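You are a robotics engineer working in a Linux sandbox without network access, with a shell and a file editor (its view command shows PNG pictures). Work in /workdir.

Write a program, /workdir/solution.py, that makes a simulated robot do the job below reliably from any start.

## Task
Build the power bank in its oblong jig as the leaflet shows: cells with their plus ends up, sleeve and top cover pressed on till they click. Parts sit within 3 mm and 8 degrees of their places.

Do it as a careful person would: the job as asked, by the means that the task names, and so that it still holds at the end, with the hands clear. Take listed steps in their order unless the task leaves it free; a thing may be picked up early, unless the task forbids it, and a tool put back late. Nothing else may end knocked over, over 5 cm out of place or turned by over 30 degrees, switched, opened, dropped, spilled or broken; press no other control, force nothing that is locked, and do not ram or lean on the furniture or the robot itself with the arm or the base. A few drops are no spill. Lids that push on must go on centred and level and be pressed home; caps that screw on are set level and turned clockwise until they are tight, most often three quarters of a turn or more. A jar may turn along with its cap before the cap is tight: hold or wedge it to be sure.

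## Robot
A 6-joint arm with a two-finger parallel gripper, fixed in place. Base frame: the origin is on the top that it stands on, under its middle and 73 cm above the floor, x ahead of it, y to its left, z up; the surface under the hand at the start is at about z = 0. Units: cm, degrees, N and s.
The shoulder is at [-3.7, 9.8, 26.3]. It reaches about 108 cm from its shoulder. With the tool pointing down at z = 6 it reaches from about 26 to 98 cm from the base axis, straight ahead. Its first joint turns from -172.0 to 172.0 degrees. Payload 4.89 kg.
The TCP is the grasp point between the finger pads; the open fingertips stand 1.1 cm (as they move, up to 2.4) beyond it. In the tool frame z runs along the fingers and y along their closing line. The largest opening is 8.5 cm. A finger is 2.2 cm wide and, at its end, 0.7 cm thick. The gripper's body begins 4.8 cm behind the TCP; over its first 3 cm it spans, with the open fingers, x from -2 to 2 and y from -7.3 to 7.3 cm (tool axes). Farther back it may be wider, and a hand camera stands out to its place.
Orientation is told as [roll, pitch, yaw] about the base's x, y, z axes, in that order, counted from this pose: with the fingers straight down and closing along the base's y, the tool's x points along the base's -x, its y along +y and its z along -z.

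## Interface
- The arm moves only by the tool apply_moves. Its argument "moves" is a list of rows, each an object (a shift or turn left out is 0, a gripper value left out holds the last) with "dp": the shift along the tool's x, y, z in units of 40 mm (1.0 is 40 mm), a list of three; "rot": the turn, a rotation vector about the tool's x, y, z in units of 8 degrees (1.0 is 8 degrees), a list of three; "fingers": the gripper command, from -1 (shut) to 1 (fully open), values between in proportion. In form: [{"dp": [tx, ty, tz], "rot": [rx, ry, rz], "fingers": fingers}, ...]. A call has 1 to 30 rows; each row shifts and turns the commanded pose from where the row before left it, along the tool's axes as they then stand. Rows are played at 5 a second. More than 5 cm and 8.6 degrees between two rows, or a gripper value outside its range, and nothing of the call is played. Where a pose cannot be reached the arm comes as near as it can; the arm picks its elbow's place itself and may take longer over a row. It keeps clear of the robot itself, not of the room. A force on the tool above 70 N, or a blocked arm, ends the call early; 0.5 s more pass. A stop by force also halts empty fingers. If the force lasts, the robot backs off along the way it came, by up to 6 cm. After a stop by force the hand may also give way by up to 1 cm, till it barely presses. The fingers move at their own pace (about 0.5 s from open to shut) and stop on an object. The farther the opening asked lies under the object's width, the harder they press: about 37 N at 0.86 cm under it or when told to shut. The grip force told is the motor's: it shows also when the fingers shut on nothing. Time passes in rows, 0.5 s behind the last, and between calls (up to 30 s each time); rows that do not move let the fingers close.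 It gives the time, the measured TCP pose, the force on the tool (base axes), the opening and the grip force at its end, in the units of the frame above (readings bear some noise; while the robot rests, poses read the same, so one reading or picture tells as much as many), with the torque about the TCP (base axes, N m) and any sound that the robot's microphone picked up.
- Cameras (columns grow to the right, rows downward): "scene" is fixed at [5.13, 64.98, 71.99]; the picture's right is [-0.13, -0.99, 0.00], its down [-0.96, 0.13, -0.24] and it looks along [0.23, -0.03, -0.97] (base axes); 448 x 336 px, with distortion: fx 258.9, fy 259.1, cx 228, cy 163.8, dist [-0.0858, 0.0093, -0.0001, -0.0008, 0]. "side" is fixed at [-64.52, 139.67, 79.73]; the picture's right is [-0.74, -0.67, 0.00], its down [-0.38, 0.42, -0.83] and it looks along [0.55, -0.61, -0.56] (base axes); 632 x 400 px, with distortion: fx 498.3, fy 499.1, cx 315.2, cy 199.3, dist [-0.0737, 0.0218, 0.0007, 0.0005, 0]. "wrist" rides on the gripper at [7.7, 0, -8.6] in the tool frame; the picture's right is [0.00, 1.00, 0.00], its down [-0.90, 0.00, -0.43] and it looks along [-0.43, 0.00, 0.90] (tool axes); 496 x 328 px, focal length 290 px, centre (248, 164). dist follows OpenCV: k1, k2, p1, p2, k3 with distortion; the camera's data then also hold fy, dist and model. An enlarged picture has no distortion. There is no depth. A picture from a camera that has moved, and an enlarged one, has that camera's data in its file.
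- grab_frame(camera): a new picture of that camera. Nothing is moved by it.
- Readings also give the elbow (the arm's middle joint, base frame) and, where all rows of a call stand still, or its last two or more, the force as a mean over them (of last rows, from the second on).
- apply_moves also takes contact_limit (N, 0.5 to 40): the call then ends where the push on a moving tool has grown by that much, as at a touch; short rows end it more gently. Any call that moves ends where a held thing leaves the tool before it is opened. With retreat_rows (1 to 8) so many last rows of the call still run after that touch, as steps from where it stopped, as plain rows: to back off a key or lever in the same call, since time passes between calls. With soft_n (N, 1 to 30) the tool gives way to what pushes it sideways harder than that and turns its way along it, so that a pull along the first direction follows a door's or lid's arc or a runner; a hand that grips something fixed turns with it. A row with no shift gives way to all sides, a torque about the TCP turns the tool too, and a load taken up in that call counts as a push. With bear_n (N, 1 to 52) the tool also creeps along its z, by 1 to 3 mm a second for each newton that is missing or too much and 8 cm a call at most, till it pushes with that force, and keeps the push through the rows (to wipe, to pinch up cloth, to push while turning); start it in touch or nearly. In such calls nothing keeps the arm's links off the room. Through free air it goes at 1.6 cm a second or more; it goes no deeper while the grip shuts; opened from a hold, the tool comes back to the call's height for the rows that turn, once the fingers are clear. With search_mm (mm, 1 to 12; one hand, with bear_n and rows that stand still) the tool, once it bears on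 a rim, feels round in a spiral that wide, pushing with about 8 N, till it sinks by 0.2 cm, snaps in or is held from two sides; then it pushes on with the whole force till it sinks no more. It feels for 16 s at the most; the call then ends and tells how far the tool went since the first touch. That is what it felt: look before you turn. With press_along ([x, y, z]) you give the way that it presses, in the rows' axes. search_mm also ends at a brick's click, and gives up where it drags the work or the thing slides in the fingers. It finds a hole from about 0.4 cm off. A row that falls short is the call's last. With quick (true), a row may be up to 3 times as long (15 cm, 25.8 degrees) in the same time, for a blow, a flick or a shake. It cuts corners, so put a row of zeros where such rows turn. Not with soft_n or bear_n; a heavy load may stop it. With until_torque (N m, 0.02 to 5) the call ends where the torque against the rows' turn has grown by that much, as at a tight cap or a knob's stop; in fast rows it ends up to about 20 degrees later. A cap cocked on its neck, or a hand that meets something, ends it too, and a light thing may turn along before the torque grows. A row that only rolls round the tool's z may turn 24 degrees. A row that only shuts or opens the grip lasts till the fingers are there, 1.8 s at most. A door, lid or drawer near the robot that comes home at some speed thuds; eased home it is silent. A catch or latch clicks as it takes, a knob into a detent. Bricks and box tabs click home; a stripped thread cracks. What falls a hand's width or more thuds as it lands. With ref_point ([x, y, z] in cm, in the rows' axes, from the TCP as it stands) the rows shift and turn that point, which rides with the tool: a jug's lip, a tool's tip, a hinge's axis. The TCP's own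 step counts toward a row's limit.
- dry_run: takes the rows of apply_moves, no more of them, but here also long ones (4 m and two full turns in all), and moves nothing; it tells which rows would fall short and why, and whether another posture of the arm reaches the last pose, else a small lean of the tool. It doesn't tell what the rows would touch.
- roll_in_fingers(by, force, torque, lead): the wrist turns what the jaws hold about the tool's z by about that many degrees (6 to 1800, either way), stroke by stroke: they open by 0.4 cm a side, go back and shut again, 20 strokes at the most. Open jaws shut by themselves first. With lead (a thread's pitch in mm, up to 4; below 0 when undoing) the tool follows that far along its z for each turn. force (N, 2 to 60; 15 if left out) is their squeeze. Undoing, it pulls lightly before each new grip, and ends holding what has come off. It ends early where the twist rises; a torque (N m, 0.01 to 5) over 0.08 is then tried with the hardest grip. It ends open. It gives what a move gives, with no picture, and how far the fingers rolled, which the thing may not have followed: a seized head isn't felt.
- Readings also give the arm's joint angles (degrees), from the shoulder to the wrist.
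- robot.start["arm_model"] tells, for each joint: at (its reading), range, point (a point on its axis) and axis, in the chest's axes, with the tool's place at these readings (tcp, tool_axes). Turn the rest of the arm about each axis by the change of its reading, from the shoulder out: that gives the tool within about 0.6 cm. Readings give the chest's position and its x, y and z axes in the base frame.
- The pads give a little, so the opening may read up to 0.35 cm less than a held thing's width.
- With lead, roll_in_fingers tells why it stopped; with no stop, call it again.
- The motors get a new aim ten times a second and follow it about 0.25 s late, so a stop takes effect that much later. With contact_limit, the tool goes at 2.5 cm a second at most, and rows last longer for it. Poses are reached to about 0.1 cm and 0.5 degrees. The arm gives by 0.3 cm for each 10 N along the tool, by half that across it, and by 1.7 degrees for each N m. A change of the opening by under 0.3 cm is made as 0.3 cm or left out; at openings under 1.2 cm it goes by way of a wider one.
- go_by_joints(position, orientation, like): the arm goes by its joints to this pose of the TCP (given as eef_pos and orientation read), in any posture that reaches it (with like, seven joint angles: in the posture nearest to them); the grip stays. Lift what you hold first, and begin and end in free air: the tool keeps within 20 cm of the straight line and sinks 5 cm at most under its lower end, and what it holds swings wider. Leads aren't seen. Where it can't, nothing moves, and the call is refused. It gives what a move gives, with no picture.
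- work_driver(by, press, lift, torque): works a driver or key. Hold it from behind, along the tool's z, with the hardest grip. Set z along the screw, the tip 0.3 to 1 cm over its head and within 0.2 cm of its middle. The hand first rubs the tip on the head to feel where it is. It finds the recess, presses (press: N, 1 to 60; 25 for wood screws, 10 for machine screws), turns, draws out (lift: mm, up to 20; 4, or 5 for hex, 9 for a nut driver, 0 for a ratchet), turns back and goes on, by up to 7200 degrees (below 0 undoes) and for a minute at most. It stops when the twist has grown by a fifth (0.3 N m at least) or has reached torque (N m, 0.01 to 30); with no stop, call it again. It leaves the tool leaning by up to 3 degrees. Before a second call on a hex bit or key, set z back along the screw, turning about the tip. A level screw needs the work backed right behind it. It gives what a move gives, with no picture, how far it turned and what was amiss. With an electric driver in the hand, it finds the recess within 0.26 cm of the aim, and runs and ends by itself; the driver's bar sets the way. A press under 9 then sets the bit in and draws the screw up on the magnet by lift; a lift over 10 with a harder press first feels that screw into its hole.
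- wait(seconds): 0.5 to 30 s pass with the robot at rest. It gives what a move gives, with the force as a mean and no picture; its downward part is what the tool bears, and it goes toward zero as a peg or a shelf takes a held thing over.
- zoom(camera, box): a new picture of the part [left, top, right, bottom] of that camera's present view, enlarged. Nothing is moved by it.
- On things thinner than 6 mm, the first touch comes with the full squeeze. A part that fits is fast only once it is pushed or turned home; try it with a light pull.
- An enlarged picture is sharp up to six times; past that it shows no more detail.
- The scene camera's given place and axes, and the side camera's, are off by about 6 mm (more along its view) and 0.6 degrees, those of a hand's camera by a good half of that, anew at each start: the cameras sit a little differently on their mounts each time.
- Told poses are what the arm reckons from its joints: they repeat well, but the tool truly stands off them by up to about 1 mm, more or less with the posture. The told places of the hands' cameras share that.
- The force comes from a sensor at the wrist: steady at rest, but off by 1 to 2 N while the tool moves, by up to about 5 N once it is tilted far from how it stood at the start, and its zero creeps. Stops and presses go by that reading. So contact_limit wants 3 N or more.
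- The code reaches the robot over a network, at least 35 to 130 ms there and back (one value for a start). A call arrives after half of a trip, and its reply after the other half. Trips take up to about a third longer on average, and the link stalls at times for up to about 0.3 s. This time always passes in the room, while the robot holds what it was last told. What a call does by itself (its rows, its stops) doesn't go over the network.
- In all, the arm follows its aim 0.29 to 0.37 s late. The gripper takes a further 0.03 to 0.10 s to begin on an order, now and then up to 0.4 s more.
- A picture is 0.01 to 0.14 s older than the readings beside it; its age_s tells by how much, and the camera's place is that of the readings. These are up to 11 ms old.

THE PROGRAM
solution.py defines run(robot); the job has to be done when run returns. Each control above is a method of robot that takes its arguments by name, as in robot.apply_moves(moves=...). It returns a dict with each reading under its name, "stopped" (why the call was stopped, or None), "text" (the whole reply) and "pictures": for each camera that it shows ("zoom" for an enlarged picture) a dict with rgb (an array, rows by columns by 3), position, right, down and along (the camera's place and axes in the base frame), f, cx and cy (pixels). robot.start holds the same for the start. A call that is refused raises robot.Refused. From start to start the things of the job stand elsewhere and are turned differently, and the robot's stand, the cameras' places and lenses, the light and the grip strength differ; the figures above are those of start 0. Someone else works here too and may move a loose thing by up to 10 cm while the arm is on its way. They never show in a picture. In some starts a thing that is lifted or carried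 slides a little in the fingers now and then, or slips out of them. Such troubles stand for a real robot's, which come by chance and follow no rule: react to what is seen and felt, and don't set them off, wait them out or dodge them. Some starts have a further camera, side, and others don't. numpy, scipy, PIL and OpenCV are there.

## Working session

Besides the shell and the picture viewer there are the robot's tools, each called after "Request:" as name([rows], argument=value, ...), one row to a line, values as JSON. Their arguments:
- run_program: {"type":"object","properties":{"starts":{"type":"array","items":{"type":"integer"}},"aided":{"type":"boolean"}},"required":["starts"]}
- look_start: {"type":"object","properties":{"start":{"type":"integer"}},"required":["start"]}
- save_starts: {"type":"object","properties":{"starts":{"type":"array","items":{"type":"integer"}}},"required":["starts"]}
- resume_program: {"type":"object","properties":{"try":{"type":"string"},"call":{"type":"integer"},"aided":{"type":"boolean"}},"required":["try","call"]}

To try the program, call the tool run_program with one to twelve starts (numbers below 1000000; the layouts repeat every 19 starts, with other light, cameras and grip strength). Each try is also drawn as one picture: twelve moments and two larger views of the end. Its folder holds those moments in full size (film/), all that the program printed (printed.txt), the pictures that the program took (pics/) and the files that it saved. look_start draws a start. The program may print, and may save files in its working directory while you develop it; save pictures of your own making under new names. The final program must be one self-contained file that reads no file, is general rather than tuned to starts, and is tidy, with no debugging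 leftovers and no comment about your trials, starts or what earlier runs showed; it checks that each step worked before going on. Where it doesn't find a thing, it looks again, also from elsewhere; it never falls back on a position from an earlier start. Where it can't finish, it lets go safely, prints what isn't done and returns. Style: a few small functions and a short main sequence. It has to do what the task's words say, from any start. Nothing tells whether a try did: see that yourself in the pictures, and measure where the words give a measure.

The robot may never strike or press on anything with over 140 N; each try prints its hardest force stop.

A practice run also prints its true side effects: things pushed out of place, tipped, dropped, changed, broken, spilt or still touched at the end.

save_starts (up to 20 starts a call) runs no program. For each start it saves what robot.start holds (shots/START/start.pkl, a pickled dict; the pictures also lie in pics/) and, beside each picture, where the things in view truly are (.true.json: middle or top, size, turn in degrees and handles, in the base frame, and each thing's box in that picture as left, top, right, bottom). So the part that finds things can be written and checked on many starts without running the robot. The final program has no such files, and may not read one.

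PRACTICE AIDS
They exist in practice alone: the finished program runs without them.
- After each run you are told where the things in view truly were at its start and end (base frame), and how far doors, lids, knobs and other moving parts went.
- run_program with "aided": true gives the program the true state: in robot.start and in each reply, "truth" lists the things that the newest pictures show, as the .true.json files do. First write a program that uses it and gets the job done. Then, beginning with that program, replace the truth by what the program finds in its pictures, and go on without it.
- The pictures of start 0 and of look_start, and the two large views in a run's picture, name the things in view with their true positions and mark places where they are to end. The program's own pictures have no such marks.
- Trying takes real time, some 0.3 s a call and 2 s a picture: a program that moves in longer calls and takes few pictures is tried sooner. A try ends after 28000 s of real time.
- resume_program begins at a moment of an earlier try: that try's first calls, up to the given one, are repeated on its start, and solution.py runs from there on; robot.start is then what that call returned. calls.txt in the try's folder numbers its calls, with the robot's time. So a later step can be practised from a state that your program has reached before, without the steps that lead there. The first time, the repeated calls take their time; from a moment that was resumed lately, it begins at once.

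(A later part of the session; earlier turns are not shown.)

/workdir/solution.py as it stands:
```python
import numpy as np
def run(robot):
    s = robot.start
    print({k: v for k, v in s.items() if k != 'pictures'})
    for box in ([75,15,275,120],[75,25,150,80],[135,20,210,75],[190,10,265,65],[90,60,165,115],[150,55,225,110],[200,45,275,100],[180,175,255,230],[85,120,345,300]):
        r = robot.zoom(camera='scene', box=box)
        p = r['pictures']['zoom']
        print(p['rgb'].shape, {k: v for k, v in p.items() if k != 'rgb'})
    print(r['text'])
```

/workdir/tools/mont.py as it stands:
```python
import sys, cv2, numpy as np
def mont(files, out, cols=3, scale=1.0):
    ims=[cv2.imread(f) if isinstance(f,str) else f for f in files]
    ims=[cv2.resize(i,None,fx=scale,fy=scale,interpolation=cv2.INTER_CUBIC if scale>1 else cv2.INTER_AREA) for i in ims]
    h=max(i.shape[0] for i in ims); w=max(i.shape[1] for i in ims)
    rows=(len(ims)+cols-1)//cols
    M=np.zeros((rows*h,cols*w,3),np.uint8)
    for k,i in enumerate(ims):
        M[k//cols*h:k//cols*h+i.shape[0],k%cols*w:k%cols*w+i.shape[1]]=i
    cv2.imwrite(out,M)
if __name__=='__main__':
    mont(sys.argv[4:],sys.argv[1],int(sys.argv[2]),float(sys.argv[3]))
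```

View /workdir/tmp/a.png

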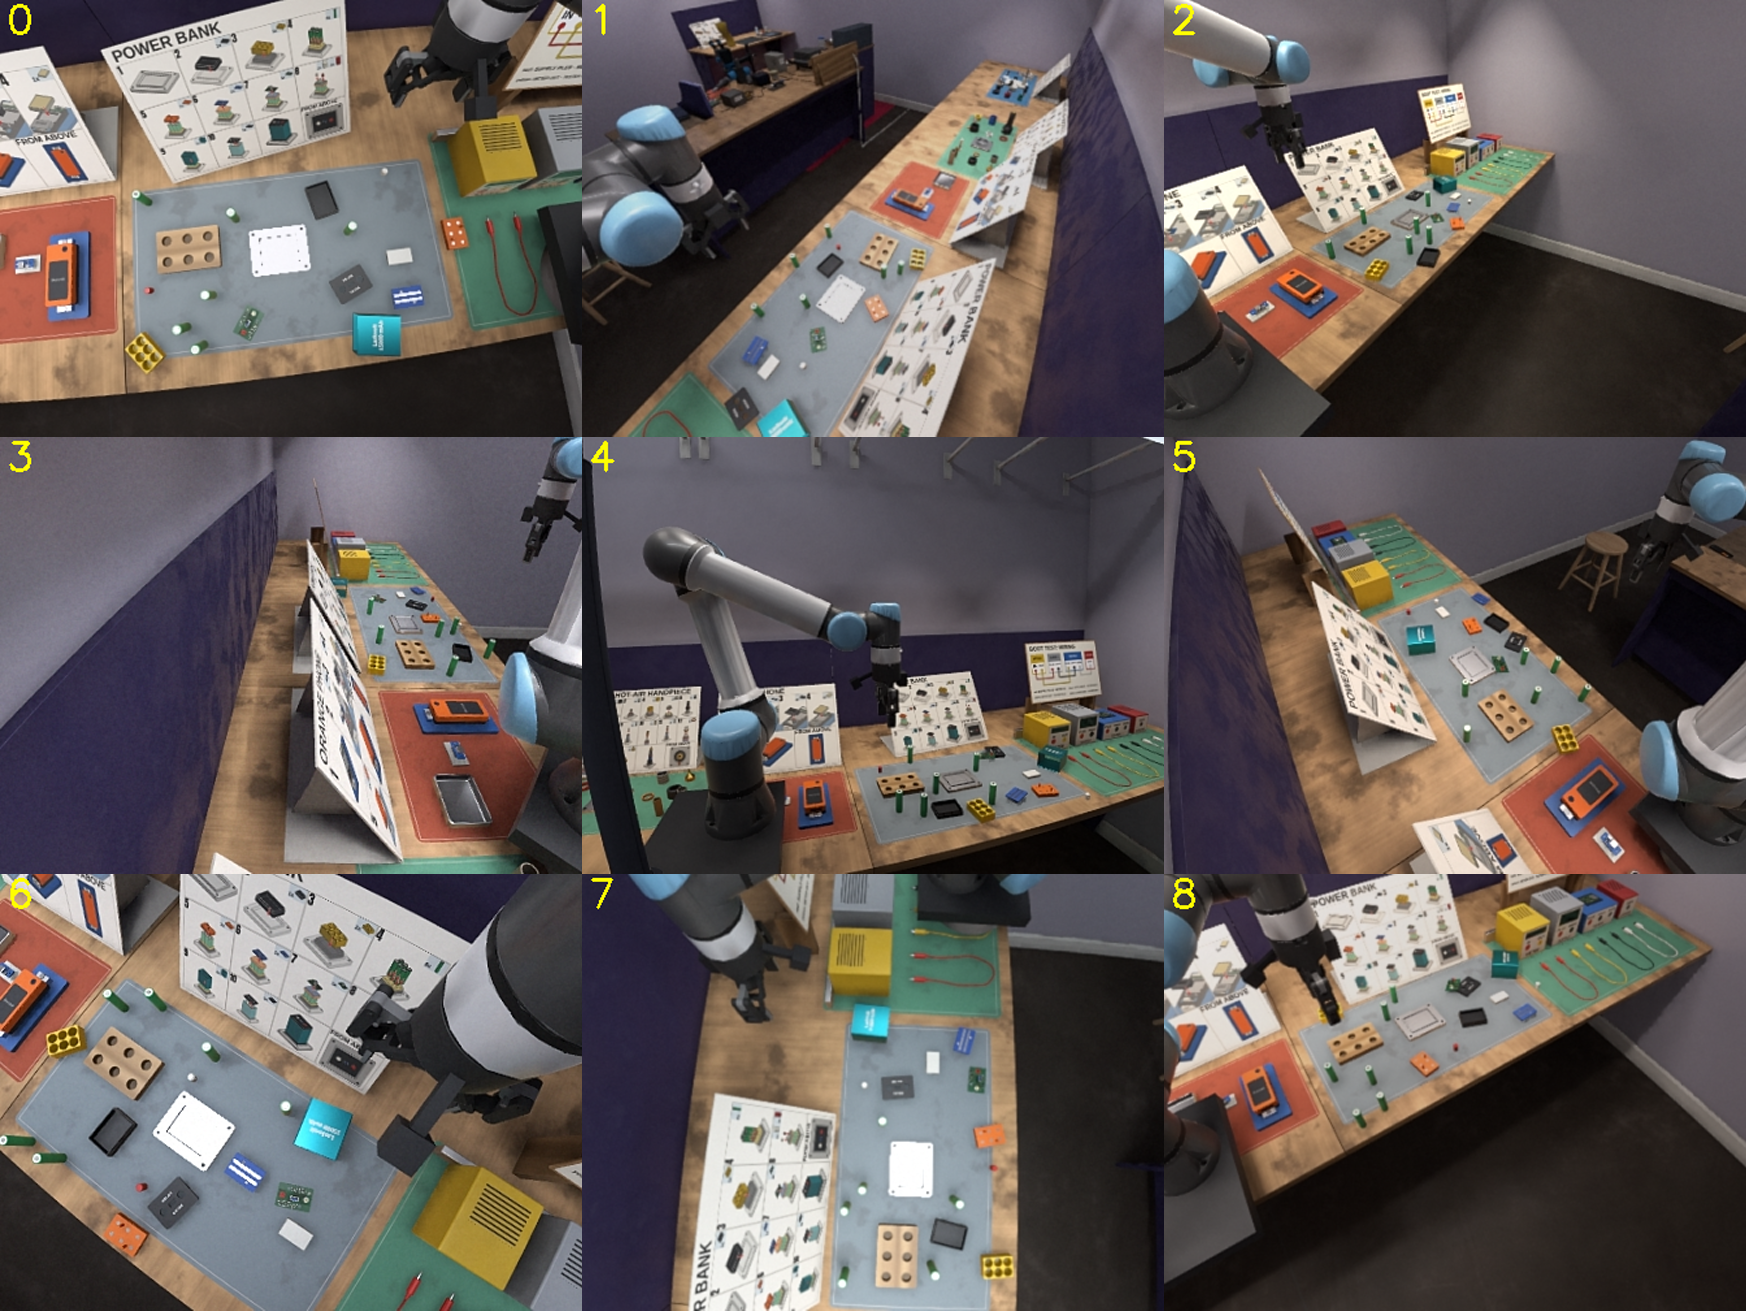

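View /workdir/tmp/b.png

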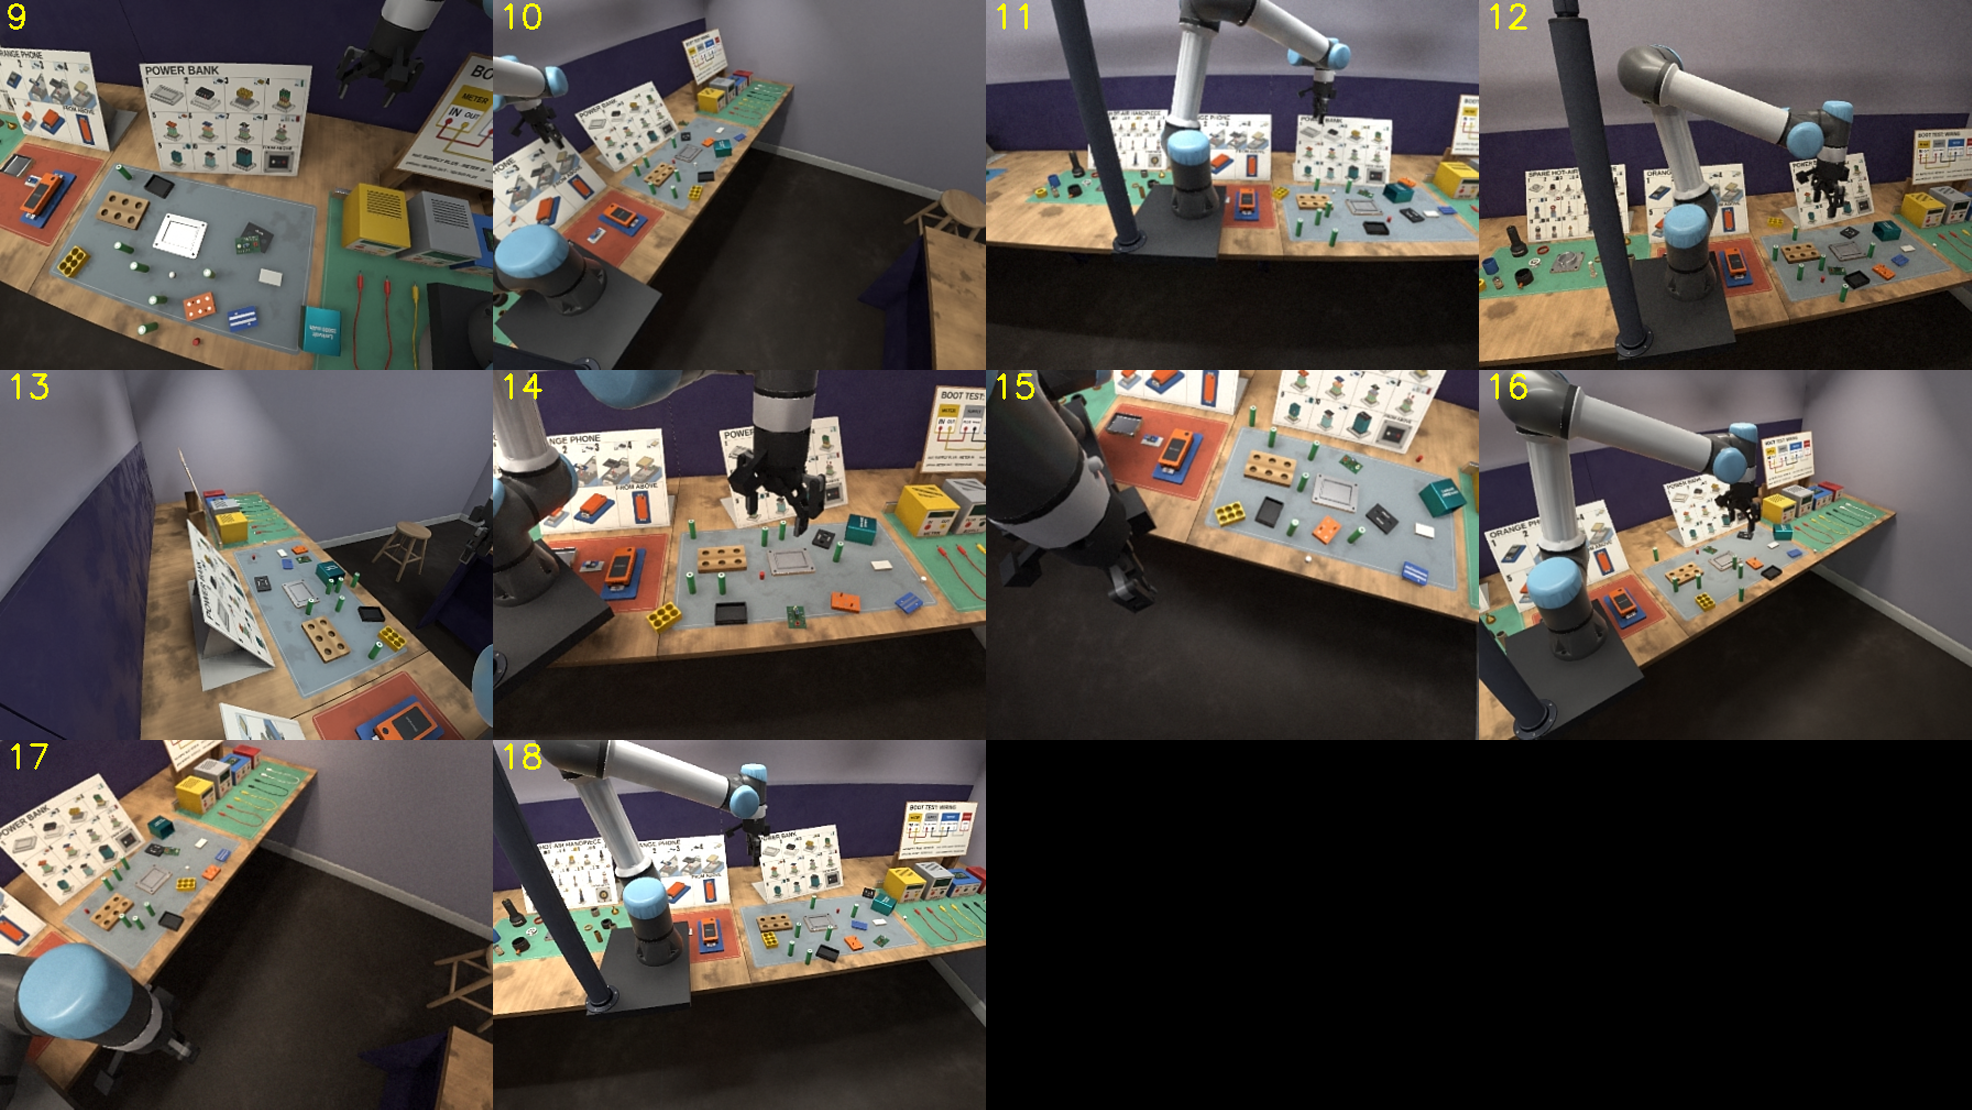

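```bash
cd /workdir; cat > tools/ov2.py <<'EOF'
import json, glob, numpy as np
for i in range(19):
    th={}
    for f in glob.glob(f'shots/{i}/pics/*.true.json'):
        for t in json.load(open(f))['things']:
            th[(t['name'],tuple(t['centre']))]=t
    print('---',i)
    print('; '.join(f"{k[0].split()[0][:3]}.{k[0].split()[-1]} {t['centre']} y{t['yaw']:.0f} t{t['tilt']} r{np.hypot(*t['centre'][:2]):.0f}" for k,t in sorted(th.items()) if 'meter' not in k[0]))
EOF
python3 tools/ov2.py
```

```text
--- 0
bla.cap [24.3, 56.6, 0.9] y-168 t0 r62; bla.cover [5.7, 53.2, 0.6] y113 t0 r54; blu.plate [1.5, 42.0, 1.2] y-90 t0 r42; gre.board [0.7, 74.9, 1.1] y145 t0 r75; gre.cell [-2.6, 84.4, 3.3] y-177 t0 r84; gre.cell [1.3, 87.6, 3.3] y132 t0 r88; gre.cell [7.1, 81.8, 3.3] y154 t0 r82; gre.cell [16.8, 52.0, 3.3] y-45 t0 r55; gre.cell [22.5, 75.6, 3.3] y-137 t0 r79; gre.cell [28.7, 94.7, 3.3] y-94 t0 r99; ora.spacer [13.2, 28.9, 1.4] y1 t0 r32; red.cap [9.4, 94.8, 1.0] y53 t0 r95; tea.sleeve [-4.5, 50.1, 2.7] y170 t90 r50; whi.lens [28.9, 41.8, 0.9] y176 t0 r51; yel.spacer [-2.7, 95.9, 1.1] y-141 t0 r96
--- 1
bla.cap [4.8, 79.0, 0.9] y-96 t0 r79; bla.cover [11.1, 36.9, 0.6] y166 t0 r39; blu.plate [4.3, 48.0, 1.2] y-79 t0 r48; gre.board [16.1, 59.2, 1.1] y135 t0 r61; gre.cell [-4.6, 73.3, 3.3] y161 t0 r73; gre.cell [-2.9, 88.4, 3.3] y14 t0 r88; gre.cell [-2.2, 55.7, 3.3] y-142 t0 r56; gre.cell [7.4, 64.9, 3.3] y-2 t0 r65; gre.cell [21.6, 84.8, 3.3] y-101 t0 r88; gre.cell [25.4, 88.6, 3.3] y52 t0 r92; ora.spacer [25.1, 74.7, 1.4] y-32 t0 r79; red.cap [3.0, 86.0, 1.0] y-9 t0 r86; tea.sleeve [22.7, 39.9, 2.7] y-108 t90 r46; whi.block [10.0, 47.0, 0.5] y-90 t0 r48; whi.lens [17.3, 52.0, 0.9] y-153 t0 r55; yel.spacer [28.3, 95.5, 1.1] y-71 t0 r100
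--- 2
bla.cap [62.4, -5.4, 0.9] y-161 t0 r63; bla.cover [94.5, 25.3, 0.6] y7 t0 r98; blu.plate [93.3, 4.9, 1.2] y18 t0 r93; gre.board [84.4, 6.8, 1.1] y51 t0 r85; gre.cell [47.2, 20.6, 3.3] y-63 t0 r51; gre.cell [61.8, 1.4, 3.3] y-86 t0 r62; gre.cell [67.2, 27.3, 3.3] y69 t0 r73; gre.cell [69.4, -0.7, 3.3] y102 t0 r69; gre.cell [72.0, 6.5, 3.3] y-71 t0 r72; gre.cell [90.5, 15.3, 3.3] y63 t0 r92; ora.cover [32.5, 14.5, 3.4] y0 t0 r36; ora.spacer [83.9, -2.5, 1.4] y-140 t0 r84; red.cap [94.0, 17.5, 1.0] y170 t0 r96; tea.sleeve [107.4, 18.2, 2.7] y68 t90 r109; whi.lens [101.0, 2.0, 0.9] y31 t0 r101; yel.spacer [49.5, 3.5, 1.1] y17 t0 r50
--- 3
bla.cap [43.4, -41.5, 0.9] y118 t0 r60; bla.cover [70.2, -61.8, 0.6] y-172 t0 r94; blu.plate [76.7, -74.6, 1.2] y-24 t0 r107; gre.board [84.6, -55.6, 1.1] y-171 t0 r101; gre.cell [37.1, -45.8, 3.3] y2 t0 r59; gre.cell [41.7, -28.8, 3.3] y-30 t0 r51; gre.cell [50.9, -52.0, 3.3] y-139 t0 r73; gre.cell [53.8, -46.3, 3.3] y139 t0 r71; gre.cell [65.6, -27.8, 3.3] y118 t0 r71; gre.cell [79.5, -42.4, 3.3] y121 t0 r90; ora.spacer [60.8, -55.4, 1.4] y43 t0 r82; red.cap [68.1, -71.6, 1.0] y-172 t0 r99; tea.sleeve [100.0, -48.1, 2.7] y39 t90 r111; whi.lens [50.8, -57.7, 0.9] y45 t0 r77; woo.block [53.7, -29.7, 0.8] y-45 t0 r61; yel.spacer [58.5, -16.1, 1.1] y-58 t0 r61
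--- 4
bla.cap [57.9, 2.4, 0.9] y176 t0 r58; bla.cover [90.7, 27.4, 0.6] y-102 t0 r95; blu.plate [80.2, 1.5, 1.2] y25 t0 r80; gre.board [85.4, 25.6, 1.8] y-30 t11 r89; gre.cell [45.2, 6.0, 3.3] y91 t0 r46; gre.cell [51.1, 2.6, 3.3] y31 t0 r51; gre.cell [57.2, 30.4, 3.3] y69 t0 r65; gre.cell [58.5, 11.0, 3.3] y174 t0 r60; gre.cell [71.7, 1.5, 3.3] y-151 t0 r72; gre.cell [76.9, 18.6, 3.3] y52 t0 r79; ora.spacer [90.1, 0.8, 1.4] y-12 t0 r90; red.cap [45.1, 27.2, 1.0] y-129 t0 r53; tea.sleeve [104.8, 13.3, 2.7] y-61 t90 r106; whi.lens [99.8, -6.0, 0.9] y-124 t0 r100; woo.block [49.0, 17.0, 0.8] y0 t0 r52; yel.spacer [66.1, -1.4, 1.1] y96 t0 r66
--- 5
bla.cap [78.3, -2.8, 0.9] y-167 t0 r78; bla.cover [67.9, -2.6, 0.6] y-61 t0 r68; blu.plate [91.3, -5.5, 1.2] y14 t0 r91; gre.board [63.3, 7.2, 1.6] y157 t15 r64; gre.cell [41.1, -4.2, 3.3] y47 t0 r41; gre.cell [48.1, 7.5, 3.3] y-108 t0 r49; gre.cell [49.0, 29.4, 3.3] y92 t0 r57; gre.cell [52.7, -4.6, 3.3] y18 t0 r53; gre.cell [60.2, 1.0, 3.3] y-113 t0 r60; gre.cell [60.4, 22.3, 3.3] y-161 t0 r64; ora.spacer [81.6, 5.2, 1.4] y-12 t0 r82; red.cap [99.3, 20.2, 1.0] y-44 t0 r101; tea.sleeve [83.3, 23.6, 2.7] y-24 t90 r87; whi.lens [98.9, 9.0, 0.9] y53 t0 r99; yel.spacer [35.0, 9.1, 1.1] y156 t0 r36
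--- 6
bla.cap [5.8, 79.4, 0.9] y176 t0 r80; bla.cover [2.3, 62.6, 0.6] y169 t0 r63; blu.plate [13.8, 55.1, 1.2] y-90 t0 r57; gre.board [14.9, 45.6, 1.1] y111 t0 r48; gre.cell [-5.3, 92.3, 3.3] y167 t0 r92; gre.cell [-3.8, 84.9, 3.3] y144 t0 r85; gre.cell [25.8, 93.9, 3.3] y136 t0 r97; gre.cell [26.8, 55.1, 3.3] y64 t0 r61; gre.cell [27.7, 72.1, 3.3] y-54 t0 r77; gre.cell [30.2, 87.3, 3.3] y120 t0 r92; lea.leaflet [45.9, 66.1, 13.3] y-88 t0 r80; ora.spacer [-6.9, 66.3, 1.4] y-87 t0 r67; red.cap [1.3, 68.7, 1.0] y160 t0 r69; tea.sleeve [27.2, 47.9, 2.7] y-79 t90 r55; whi.lens [22.1, 73.0, 0.9] y-82 t0 r76; yel.spacer [13.9, 98.7, 1.1] y141 t0 r100
--- 7
bla.cap [5.5, 86.2, 0.9] y167 t0 r86; bla.cover [18.3, 53.4, 0.6] y6 t0 r56; blu.plate [2.5, 41.3, 1.2] y-105 t0 r41; gre.board [-0.9, 50.6, 1.1] y-95 t0 r51; gre.cell [4.7, 78.4, 3.3] y24 t0 r79; gre.cell [9.4, 92.8, 3.3] y-64 t0 r93; gre.cell [21.5, 61.7, 3.3] y-33 t0 r65; gre.cell [25.2, 76.3, 3.3] y67 t0 r80; gre.cell [28.3, 95.1, 3.3] y42 t0 r99; gre.cell [28.6, 80.7, 3.3] y-108 t0 r86; ora.spacer [-3.6, 63.8, 1.4] y12 t0 r64; red.cap [-4.4, 71.1, 1.0] y46 t0 r71; tea.sleeve [25.2, 38.6, 2.7] y86 t90 r46; whi.lens [26.0, 53.2, 0.9] y81 t0 r59; yel.spacer [-5.3, 92.6, 1.1] y4 t0 r93
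--- 8
bla.cap [81.4, 7.2, 0.9] y159 t0 r82; bla.cover [87.6, 19.4, 0.6] y18 t0 r90; blu.plate [95.1, 0.5, 1.2] y5 t0 r95; gre.board [84.0, 22.5, 1.9] y49 t14 r87; gre.cell [39.7, 9.2, 3.3] y108 t0 r41; gre.cell [40.4, -6.7, 3.3] y-1 t0 r41; gre.cell [46.8, -5.6, 3.3] y29 t0 r47; gre.cell [47.7, 2.9, 3.3] y167 t0 r48; gre.cell [60.6, 21.0, 3.3] y-71 t0 r64; gre.cell [65.9, 26.3, 3.3] y160 t0 r71; ora.spacer [61.4, 0.4, 1.4] y-80 t0 r61; red.cap [71.1, 0.4, 1.0] y59 t0 r71; tea.sleeve [102.1, 19.6, 2.7] y52 t90 r104; whi.lens [106.3, 7.8, 0.9] y85 t0 r107; woo.block [49.0, 17.0, 0.8] y0 t0 r52; yel.spacer [47.4, 31.6, 1.1] y170 t0 r57
--- 9
bla.cap [26.7, 83.9, 0.9] y-101 t0 r88; bla.cover [18.7, 52.4, 0.6] y-105 t0 r56; blu.plate [0.0, 51.3, 1.2] y-64 t0 r51; gre.board [15.9, 54.3, 2.1] y-71 t17 r57; gre.cell [-6.7, 70.3, 3.3] y-137 t0 r71; gre.cell [-1.0, 70.4, 3.3] y45 t0 r70; gre.cell [4.3, 77.6, 3.3] y-74 t0 r78; gre.cell [7.2, 60.9, 3.3] y-175 t0 r61; gre.cell [7.4, 83.6, 3.3] y43 t0 r84; gre.cell [27.3, 95.1, 3.3] y-90 t0 r99; ora.spacer [0.0, 61.5, 1.4] y121 t0 r62; red.cap [-6.8, 59.9, 1.0] y-69 t0 r60; tea.sleeve [1.8, 34.9, 2.7] y-86 t90 r35; whi.lens [4.8, 70.1, 0.9] y174 t0 r70; yel.spacer [0.5, 96.6, 1.1] y164 t0 r97
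--- 10
bla.cap [66.5, -2.9, 0.9] y122 t0 r67; bla.cover [89.6, 24.4, 0.6] y37 t0 r93; blu.plate [100.9, -3.7, 1.2] y-22 t0 r101; gre.board [101.3, 34.5, 1.1] y104 t0 r107; gre.cell [48.7, 12.3, 3.3] y100 t0 r50; gre.cell [50.9, 2.5, 3.3] y164 t0 r51; gre.cell [54.7, 26.6, 3.3] y-126 t0 r61; gre.cell [59.6, 7.3, 3.3] y23 t0 r60; gre.cell [61.1, 26.7, 3.3] y73 t0 r67; gre.cell [79.4, 24.2, 3.3] y131 t0 r83; lea.leaflet [22.0, 44.4, 13.3] y0 t0 r50; ora.spacer [90.2, 9.8, 1.4] y-11 t0 r91; red.cap [68.7, 16.9, 1.0] y174 t0 r71; tea.sleeve [86.1, -1.0, 2.7] y-142 t90 r86; whi.lens [71.7, 6.1, 0.9] y85 t0 r72; yel.spacer [55.8, -4.3, 1.1] y17 t0 r56
--- 11
bla.cap [67.1, 1.5, 0.9] y176 t0 r67; bla.cover [84.6, 9.2, 0.6] y105 t0 r85; blu.plate [101.0, 11.9, 1.2] y3 t0 r102; gre.board [73.0, 24.7, 1.1] y142 t0 r77; gre.cell [39.6, -1.7, 3.3] y67 t0 r40; gre.cell [47.2, 4.2, 3.3] y-113 t0 r47; gre.cell [49.6, -6.1, 3.3] y33 t0 r50; gre.cell [52.0, 8.8, 3.3] y-10 t0 r53; gre.cell [52.2, 27.0, 3.3] y99 t0 r59; gre.cell [65.3, 25.6, 3.3] y84 t0 r70; lea.leaflet [65.9, 41.9, 13.3] y-7 t0 r78; ora.spacer [96.6, 34.1, 1.4] y126 t0 r102; red.cap [74.1, 6.1, 1.0] y-22 t0 r74; tea.sleeve [85.1, 21.8, 2.7] y-78 t90 r88; whi.lens [59.1, 24.8, 0.9] y-53 t0 r64; yel.spacer [36.4, 22.6, 1.1] y51 t0 r43
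--- 12
bla.cap [62.4, -0.7, 0.9] y11 t0 r62; bla.cover [75.8, 25.4, 0.6] y25 t0 r80; blu.plate [84.5, 4.3, 1.2] y18 t0 r85; gre.board [58.3, 5.3, 1.1] y164 t0 r59; gre.cell [38.2, 16.0, 3.3] y-129 t0 r41; gre.cell [43.3, 4.5, 3.3] y-26 t0 r44; gre.cell [50.5, 26.5, 3.3] y-58 t0 r57; gre.cell [52.9, -7.4, 3.3] y155 t0 r53; gre.cell [52.9, 7.4, 3.3] y103 t0 r53; gre.cell [75.0, 9.7, 3.3] y-175 t0 r76; ora.spacer [74.4, 0.5, 1.4] y108 t0 r74; red.cap [50.6, 1.7, 1.0] y-85 t0 r51; tea.sleeve [90.3, 20.6, 2.7] y-93 t90 r93; whi.lens [105.4, 8.7, 0.9] y-36 t0 r106; woo.block [49.0, 17.0, 0.8] y0 t0 r52; yel.spacer [46.2, 38.8, 1.1] y-26 t0 r60
--- 13
bla.cap [50.9, -3.0, 0.9] y67 t0 r51; bla.cover [76.9, 26.0, 0.6] y171 t0 r81; blu.plate [84.3, 11.6, 1.2] y-19 t0 r85; gre.board [85.9, 2.5, 1.1] y-95 t0 r86; gre.cell [39.3, 7.7, 3.3] y81 t0 r40; gre.cell [56.8, 6.4, 3.3] y111 t0 r57; gre.cell [59.2, 16.5, 3.3] y-23 t0 r61; gre.cell [64.3, 0.9, 3.3] y-67 t0 r64; gre.cell [64.4, -6.7, 3.3] y-68 t0 r65; gre.cell [64.8, 4.7, 3.3] y-168 t0 r65; ora.spacer [92.6, 0.8, 1.4] y-86 t0 r93; red.cap [93.7, 23.6, 1.0] y51 t0 r97; tea.sleeve [71.6, -0.6, 2.7] y89 t90 r72; whi.lens [103.6, 14.3, 0.9] y15 t0 r105; yel.spacer [41.1, -1.7, 1.1] y-170 t0 r41
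--- 14
bla.cap [34.4, -36.7, 0.9] y133 t0 r50; bla.cover [72.9, -40.5, 0.6] y11 t0 r83; blu.plate [63.8, -68.9, 1.2] y-20 t0 r94; gre.board [43.6, -48.9, 1.1] y-141 t0 r66; gre.cell [33.7, -24.6, 3.3] y-19 t0 r42; gre.cell [38.3, -30.5, 3.3] y146 t0 r49; gre.cell [48.8, -8.8, 3.3] y73 t0 r50; gre.cell [59.7, -27.8, 3.3] y125 t0 r66; gre.cell [65.4, -30.1, 3.3] y164 t0 r72; gre.cell [67.2, -47.5, 3.3] y-52 t0 r82; ora.spacer [54.3, -56.3, 1.4] y-64 t0 r78; red.cap [48.5, -35.2, 1.0] y56 t0 r60; tea.sleeve [82.0, -48.1, 2.7] y20 t90 r95; whi.lens [74.3, -69.7, 0.9] y-111 t0 r102; woo.block [46.7, -22.6, 0.8] y-45 t0 r52; yel.spacer [23.6, -25.9, 1.1] y-8 t0 r35
--- 15
bla.cap [46.2, -41.4, 0.9] y-143 t0 r62; bla.cover [71.6, -57.3, 0.6] y-78 t0 r92; blu.plate [68.7, -73.0, 1.2] y-55 t0 r100; gre.board [76.2, -38.9, 1.1] y107 t0 r86; gre.cell [47.7, -48.9, 3.3] y166 t0 r68; gre.cell [57.5, -39.2, 3.3] y26 t0 r70; gre.cell [58.3, -12.1, 3.3] y11 t0 r60; gre.cell [58.9, -22.1, 3.3] y-125 t0 r63; gre.cell [60.3, -58.0, 3.3] y-170 t0 r84; gre.cell [66.6, -31.8, 3.3] y-104 t0 r74; ora.spacer [56.2, -52.7, 1.4] y-161 t0 r77; red.cap [96.7, -47.5, 1.0] y-55 t0 r108; tea.sleeve [90.2, -61.1, 2.7] y167 t90 r109; whi.lens [47.4, -56.9, 0.9] y-156 t0 r74; yel.spacer [36.8, -37.3, 1.1] y-8 t0 r52
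--- 16
bla.cap [77.2, -4.2, 0.9] y3 t0 r77; bla.cover [88.6, 24.9, 0.6] y-56 t0 r92; blu.plate [95.2, -1.0, 1.2] y-10 t0 r95; gre.board [68.0, 25.7, 1.1] y-73 t0 r73; gre.cell [41.7, 11.0, 3.3] y-31 t0 r43; gre.cell [45.0, 33.5, 3.3] y-42 t0 r56; gre.cell [49.5, 7.1, 3.3] y-15 t0 r50; gre.cell [57.5, -8.1, 3.3] y100 t0 r58; gre.cell [65.9, 2.0, 3.3] y16 t0 r66; gre.cell [67.8, 8.1, 3.3] y-48 t0 r68; ora.spacer [76.2, 4.9, 1.4] y-93 t0 r76; red.cap [61.9, 27.0, 1.0] y3 t0 r68; tea.sleeve [102.7, 13.4, 2.7] y52 t90 r104; whi.lens [103.7, -5.9, 0.9] y154 t0 r104; woo.block [49.0, 17.0, 0.8] y0 t0 r52; yel.spacer [46.2, -1.7, 1.1] y-94 t0 r46
--- 17
bla.cap [66.3, -3.9, 0.9] y-82 t0 r66; bla.cover [90.5, 24.6, 0.6] y97 t0 r94; blu.plate [101.1, -2.4, 1.2] y3 t0 r101; gre.board [93.3, 17.8, 1.7] y117 t10 r95; gre.cell [57.9, 8.0, 3.3] y-78 t0 r58; gre.cell [59.4, 3.4, 3.3] y-11 t0 r59; gre.cell [65.4, 3.9, 3.3] y-27 t0 r66; gre.cell [66.3, 25.8, 3.3] y110 t0 r71; gre.cell [71.6, 26.4, 3.3] y-56 t0 r76; gre.cell [77.4, 27.8, 3.3] y23 t0 r82; ora.spacer [91.2, -3.4, 1.4] y178 t0 r91; red.cap [54.4, 25.4, 1.0] y-175 t0 r60; tea.sleeve [101.3, 29.9, 2.7] y172 t90 r106; whi.lens [88.4, 5.9, 0.9] y-91 t0 r89; yel.spacer [81.4, 1.0, 1.1] y122 t0 r81
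--- 18
bla.cap [63.8, -3.0, 0.9] y-40 t0 r64; bla.cover [100.0, 31.1, 0.6] y52 t0 r105; blu.plate [82.9, 9.2, 1.2] y-31 t0 r83; gre.board [87.8, -0.1, 1.1] y-151 t0 r88; gre.cell [50.4, -0.6, 3.3] y75 t0 r50; gre.cell [55.1, -5.7, 3.3] y-46 t0 r55; gre.cell [55.9, 8.5, 3.3] y-98 t0 r57; gre.cell [67.0, 4.7, 3.3] y-131 t0 r67; gre.cell [68.5, 25.0, 3.3] y109 t0 r73; gre.cell [83.9, 16.1, 3.3] y154 t0 r85; ora.spacer [75.9, 0.3, 1.4] y-84 t0 r76; red.cap [78.5, 20.0, 1.0] y-23 t0 r81; tea.sleeve [99.9, 18.8, 2.7] y36 t90 r102; whi.lens [105.5, 10.3, 0.9] y-29 t0 r106; woo.block [49.0, 17.0, 0.8] y0 t0 r52; yel.spacer [44.6, 7.1, 1.1] y95 t0 r45
```

Request:
look_start(start=9)

```text
time: 0.0
eef_pos: [45.82, 35.78, 26.9]
orientation: [0.0, 0.0, 0.0]
ft_force: [0.0, 0.0, 0.0]
moment: [0.0, 0.0, 0.0]
grip_width: 8.53
grip_force: 0.1
joint angles: [27.4, 8.9, 0.0, 107.1, 116.0, 90.0, 27.4]
elbow: [11.5, 3.7, 68.29]
chest position: [0.02, 0.0, 26.32]
chest axes: [[1.0, -0.0002, 0.0], [0.0002, 1.0, 0.0], [0.0, 0.0, 1.0]]
pictures: runs/003_start9/pics/000_scene.png, runs/003_start9/pics/000_wrist.png, runs/003_start9/pics/000_side.png
```

```bash
cd /workdir; python3 tools/mont.py tmp/a.png 2 2 runs/003_start9/pics/000_scene.png runs/003_start9/pics/000_side.png runs/003_start9/pics/000_wrist.png
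```

```text
(no output)
```

View /workdir/tmp/a.png

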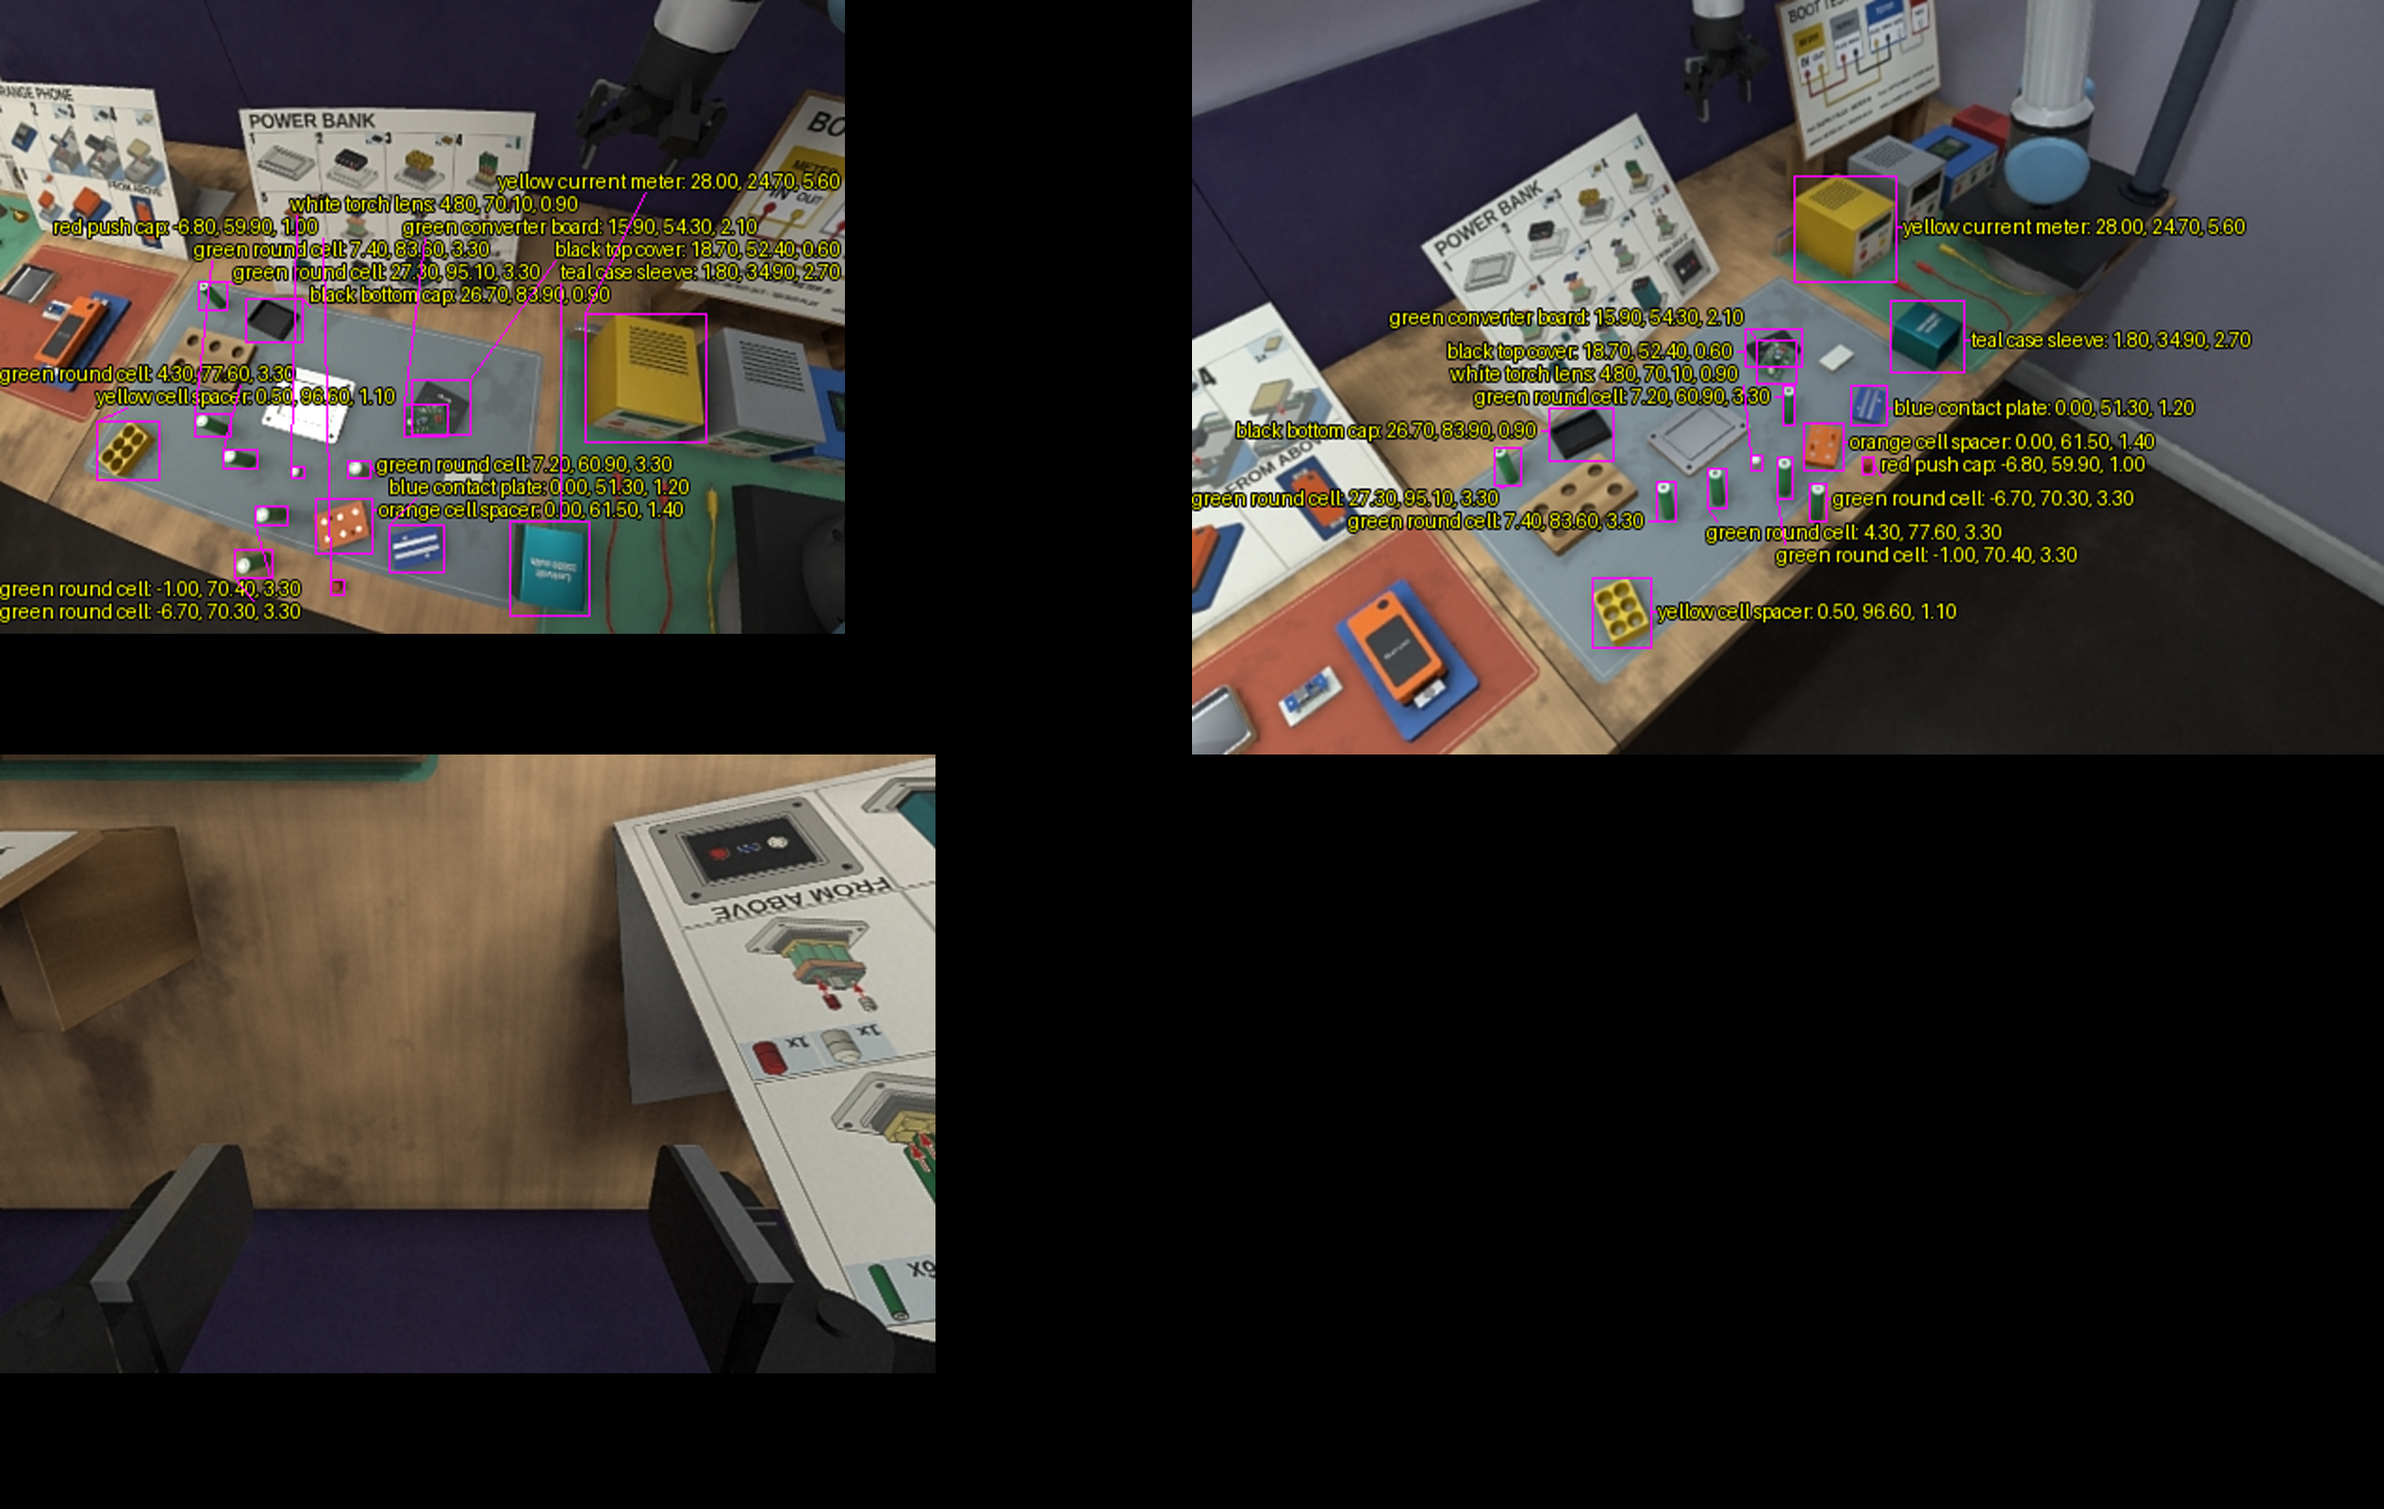

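```bash
cd /workdir; mkdir -p dev; cat > dev/base.py <<'EOF'
import time, pickle
import numpy as np, cv2
from scipy.spatial.transform import Rotation as Rot
R0=np.diag([-1.,1,-1])
def Rof(o): return Rot.from_euler('xyz',o,degrees=True).as_matrix()@R0
def Oof(R): return Rot.from_matrix(R@R0).as_euler('xyz',degrees=True)
def Rz(a): return Rot.from_euler('z',a,degrees=True).as_matrix()
def Ry(a): return Rot.from_euler('y',a,degrees=True).as_matrix()
def Rx(a): return Rot.from_euler('x',a,degrees=True).as_matrix()
def down(yaw,lean=0): return Rz(yaw)@Ry(-lean)@R0
class Arm:
    def __init__(s,robot):
        s.r=robot; s.take(robot.start); s.log=[]
    def take(s,r):
        s.last=r; s.p=np.array(r['eef_pos']); s.R=Rof(r['orientation']); return r
    def rows(s,p,R,step=4.0,rstep=8.0,p0=None,Ra=None):
        p0=s.p if p0 is None else p0; Ra=s.R if Ra is None else Ra
        rv=Rot.from_matrix(Ra.T@R).as_rotvec(degrees=True)
        n=max(1,int(np.ceil(max(np.linalg.norm(p-p0)/step,np.linalg.norm(rv)/rstep))))
        out=[]
        for i in range(n):
            Ri=Ra@Rot.from_rotvec(rv*i/n,degrees=True).as_matrix()
            out.append({'dp':(Ri.T@(p-p0)/n/4).tolist(),'rot':(rv/n/8).tolist()})
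        return out
    def move(s,p,R=None,step=4.0,fingers=None,**kw):
        R=s.R if R is None else R; p=np.array(p,float)
        rows=s.rows(p,R,step)
        if fingers is not None: rows[0]['fingers']=fingers
        while rows:
            r=s.take(s.r.apply_moves(moves=rows[:30],**kw)); rows=rows[30:]
            if r['stopped']: print('stopped',r['stopped']); break
        return r
    def grip(s,w):
        return s.take(s.r.apply_moves(moves=[{'fingers':float(np.clip(w/4.25-1,-1,1))}]))
    def jump(s,p,R):
        return s.take(s.r.go_by_joints(position=list(map(float,p)),orientation=Oof(R).tolist(),like=s.last['joint angles']))
    def cam(s):
        a=np.radians(25.6)
        return s.p+s.R@[7.7,0,-8.6], s.R@np.array([[0,1,0],[-np.cos(a),0,-np.sin(a)],[-np.sin(a),0,np.cos(a)]]).T
    def shot(s,target,size,tag=''):
        c,A=s.cam(); q=(np.array(target)-c)@A; u=248+289.7*q[0]/q[2]; v=164+289.7*q[1]/q[2]; h=289.7*size/2/q[2]; w=h*496/328
        box=[max(0,u-w),max(0,v-h),min(496,u+w),min(328,v+h)]
        r=s.r.zoom(camera='wrist',box=[int(round(b)) for b in box]); pic=r['pictures']['zoom']
        s.log.append(dict(tag=tag,pic=pic,p=s.p.copy(),R=s.R.copy(),j=s.last['joint angles'],w=s.last['grip_width']))
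        return pic
    def view(s,target,yaw,dist,lean=0,jump=True):
        R=down(yaw,lean); a=np.radians(25.6)
        p=np.array(target)-R@(np.array([7.7,0,-8.6])+dist*np.array([-np.sin(a),0,np.cos(a)]))
        return s.jump(p,R) if jump else s.move(p,R)
    def save(s,name='log.pkl'): pickle.dump(s.log,open(name,'wb'))
EOF
cat dev/base.py > solution.py; cat >> solution.py <<'EOF'
def run(robot):
    a=Arm(robot)
    T={}
    for t in robot.start['truth']: T.setdefault(t['name'],t)
    t0=time.time()
    r=a.move([15,62,30],down(80)); print(time.time()-t0, r['text'], list(r['pictures']), [k for k in r])
    for i in range(3):
        t0=time.time(); r=a.move([15,62,30],down(80)); print(time.time()-t0, r['eef_pos'], r['orientation'], r['time'])
    t0=time.time(); r=a.grip(8.5); print(time.time()-t0, r['time'], list(r['pictures']))
    t0=time.time(); r=a.jump([15,64,30],down(85)); print(time.time()-t0, r['text'])
    t0=time.time(); r=robot.grab_frame(camera='wrist'); print(time.time()-t0, r['text'], list(r))
    for n,size in [('black bottom cap',9),('black top cover',9),('green converter board',8),('blue contact plate',8),('orange cell spacer',8),('teal case sleeve',13),('white torch lens',4),('green round cell',9)]:
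        c=np.array(T[n]['centre'])
        for yaw,lean in [(90,-20),(170,15)]:
            t0=time.time()
            try:
                a.view(c,yaw,26,lean); t1=time.time(); a.shot(c,size,n); print(n,t1-t0,time.time()-t1,a.last['time'])
            except robot.Refused as e: print(n,e)
    a.save()
EOF
```

```text
(no output)
```

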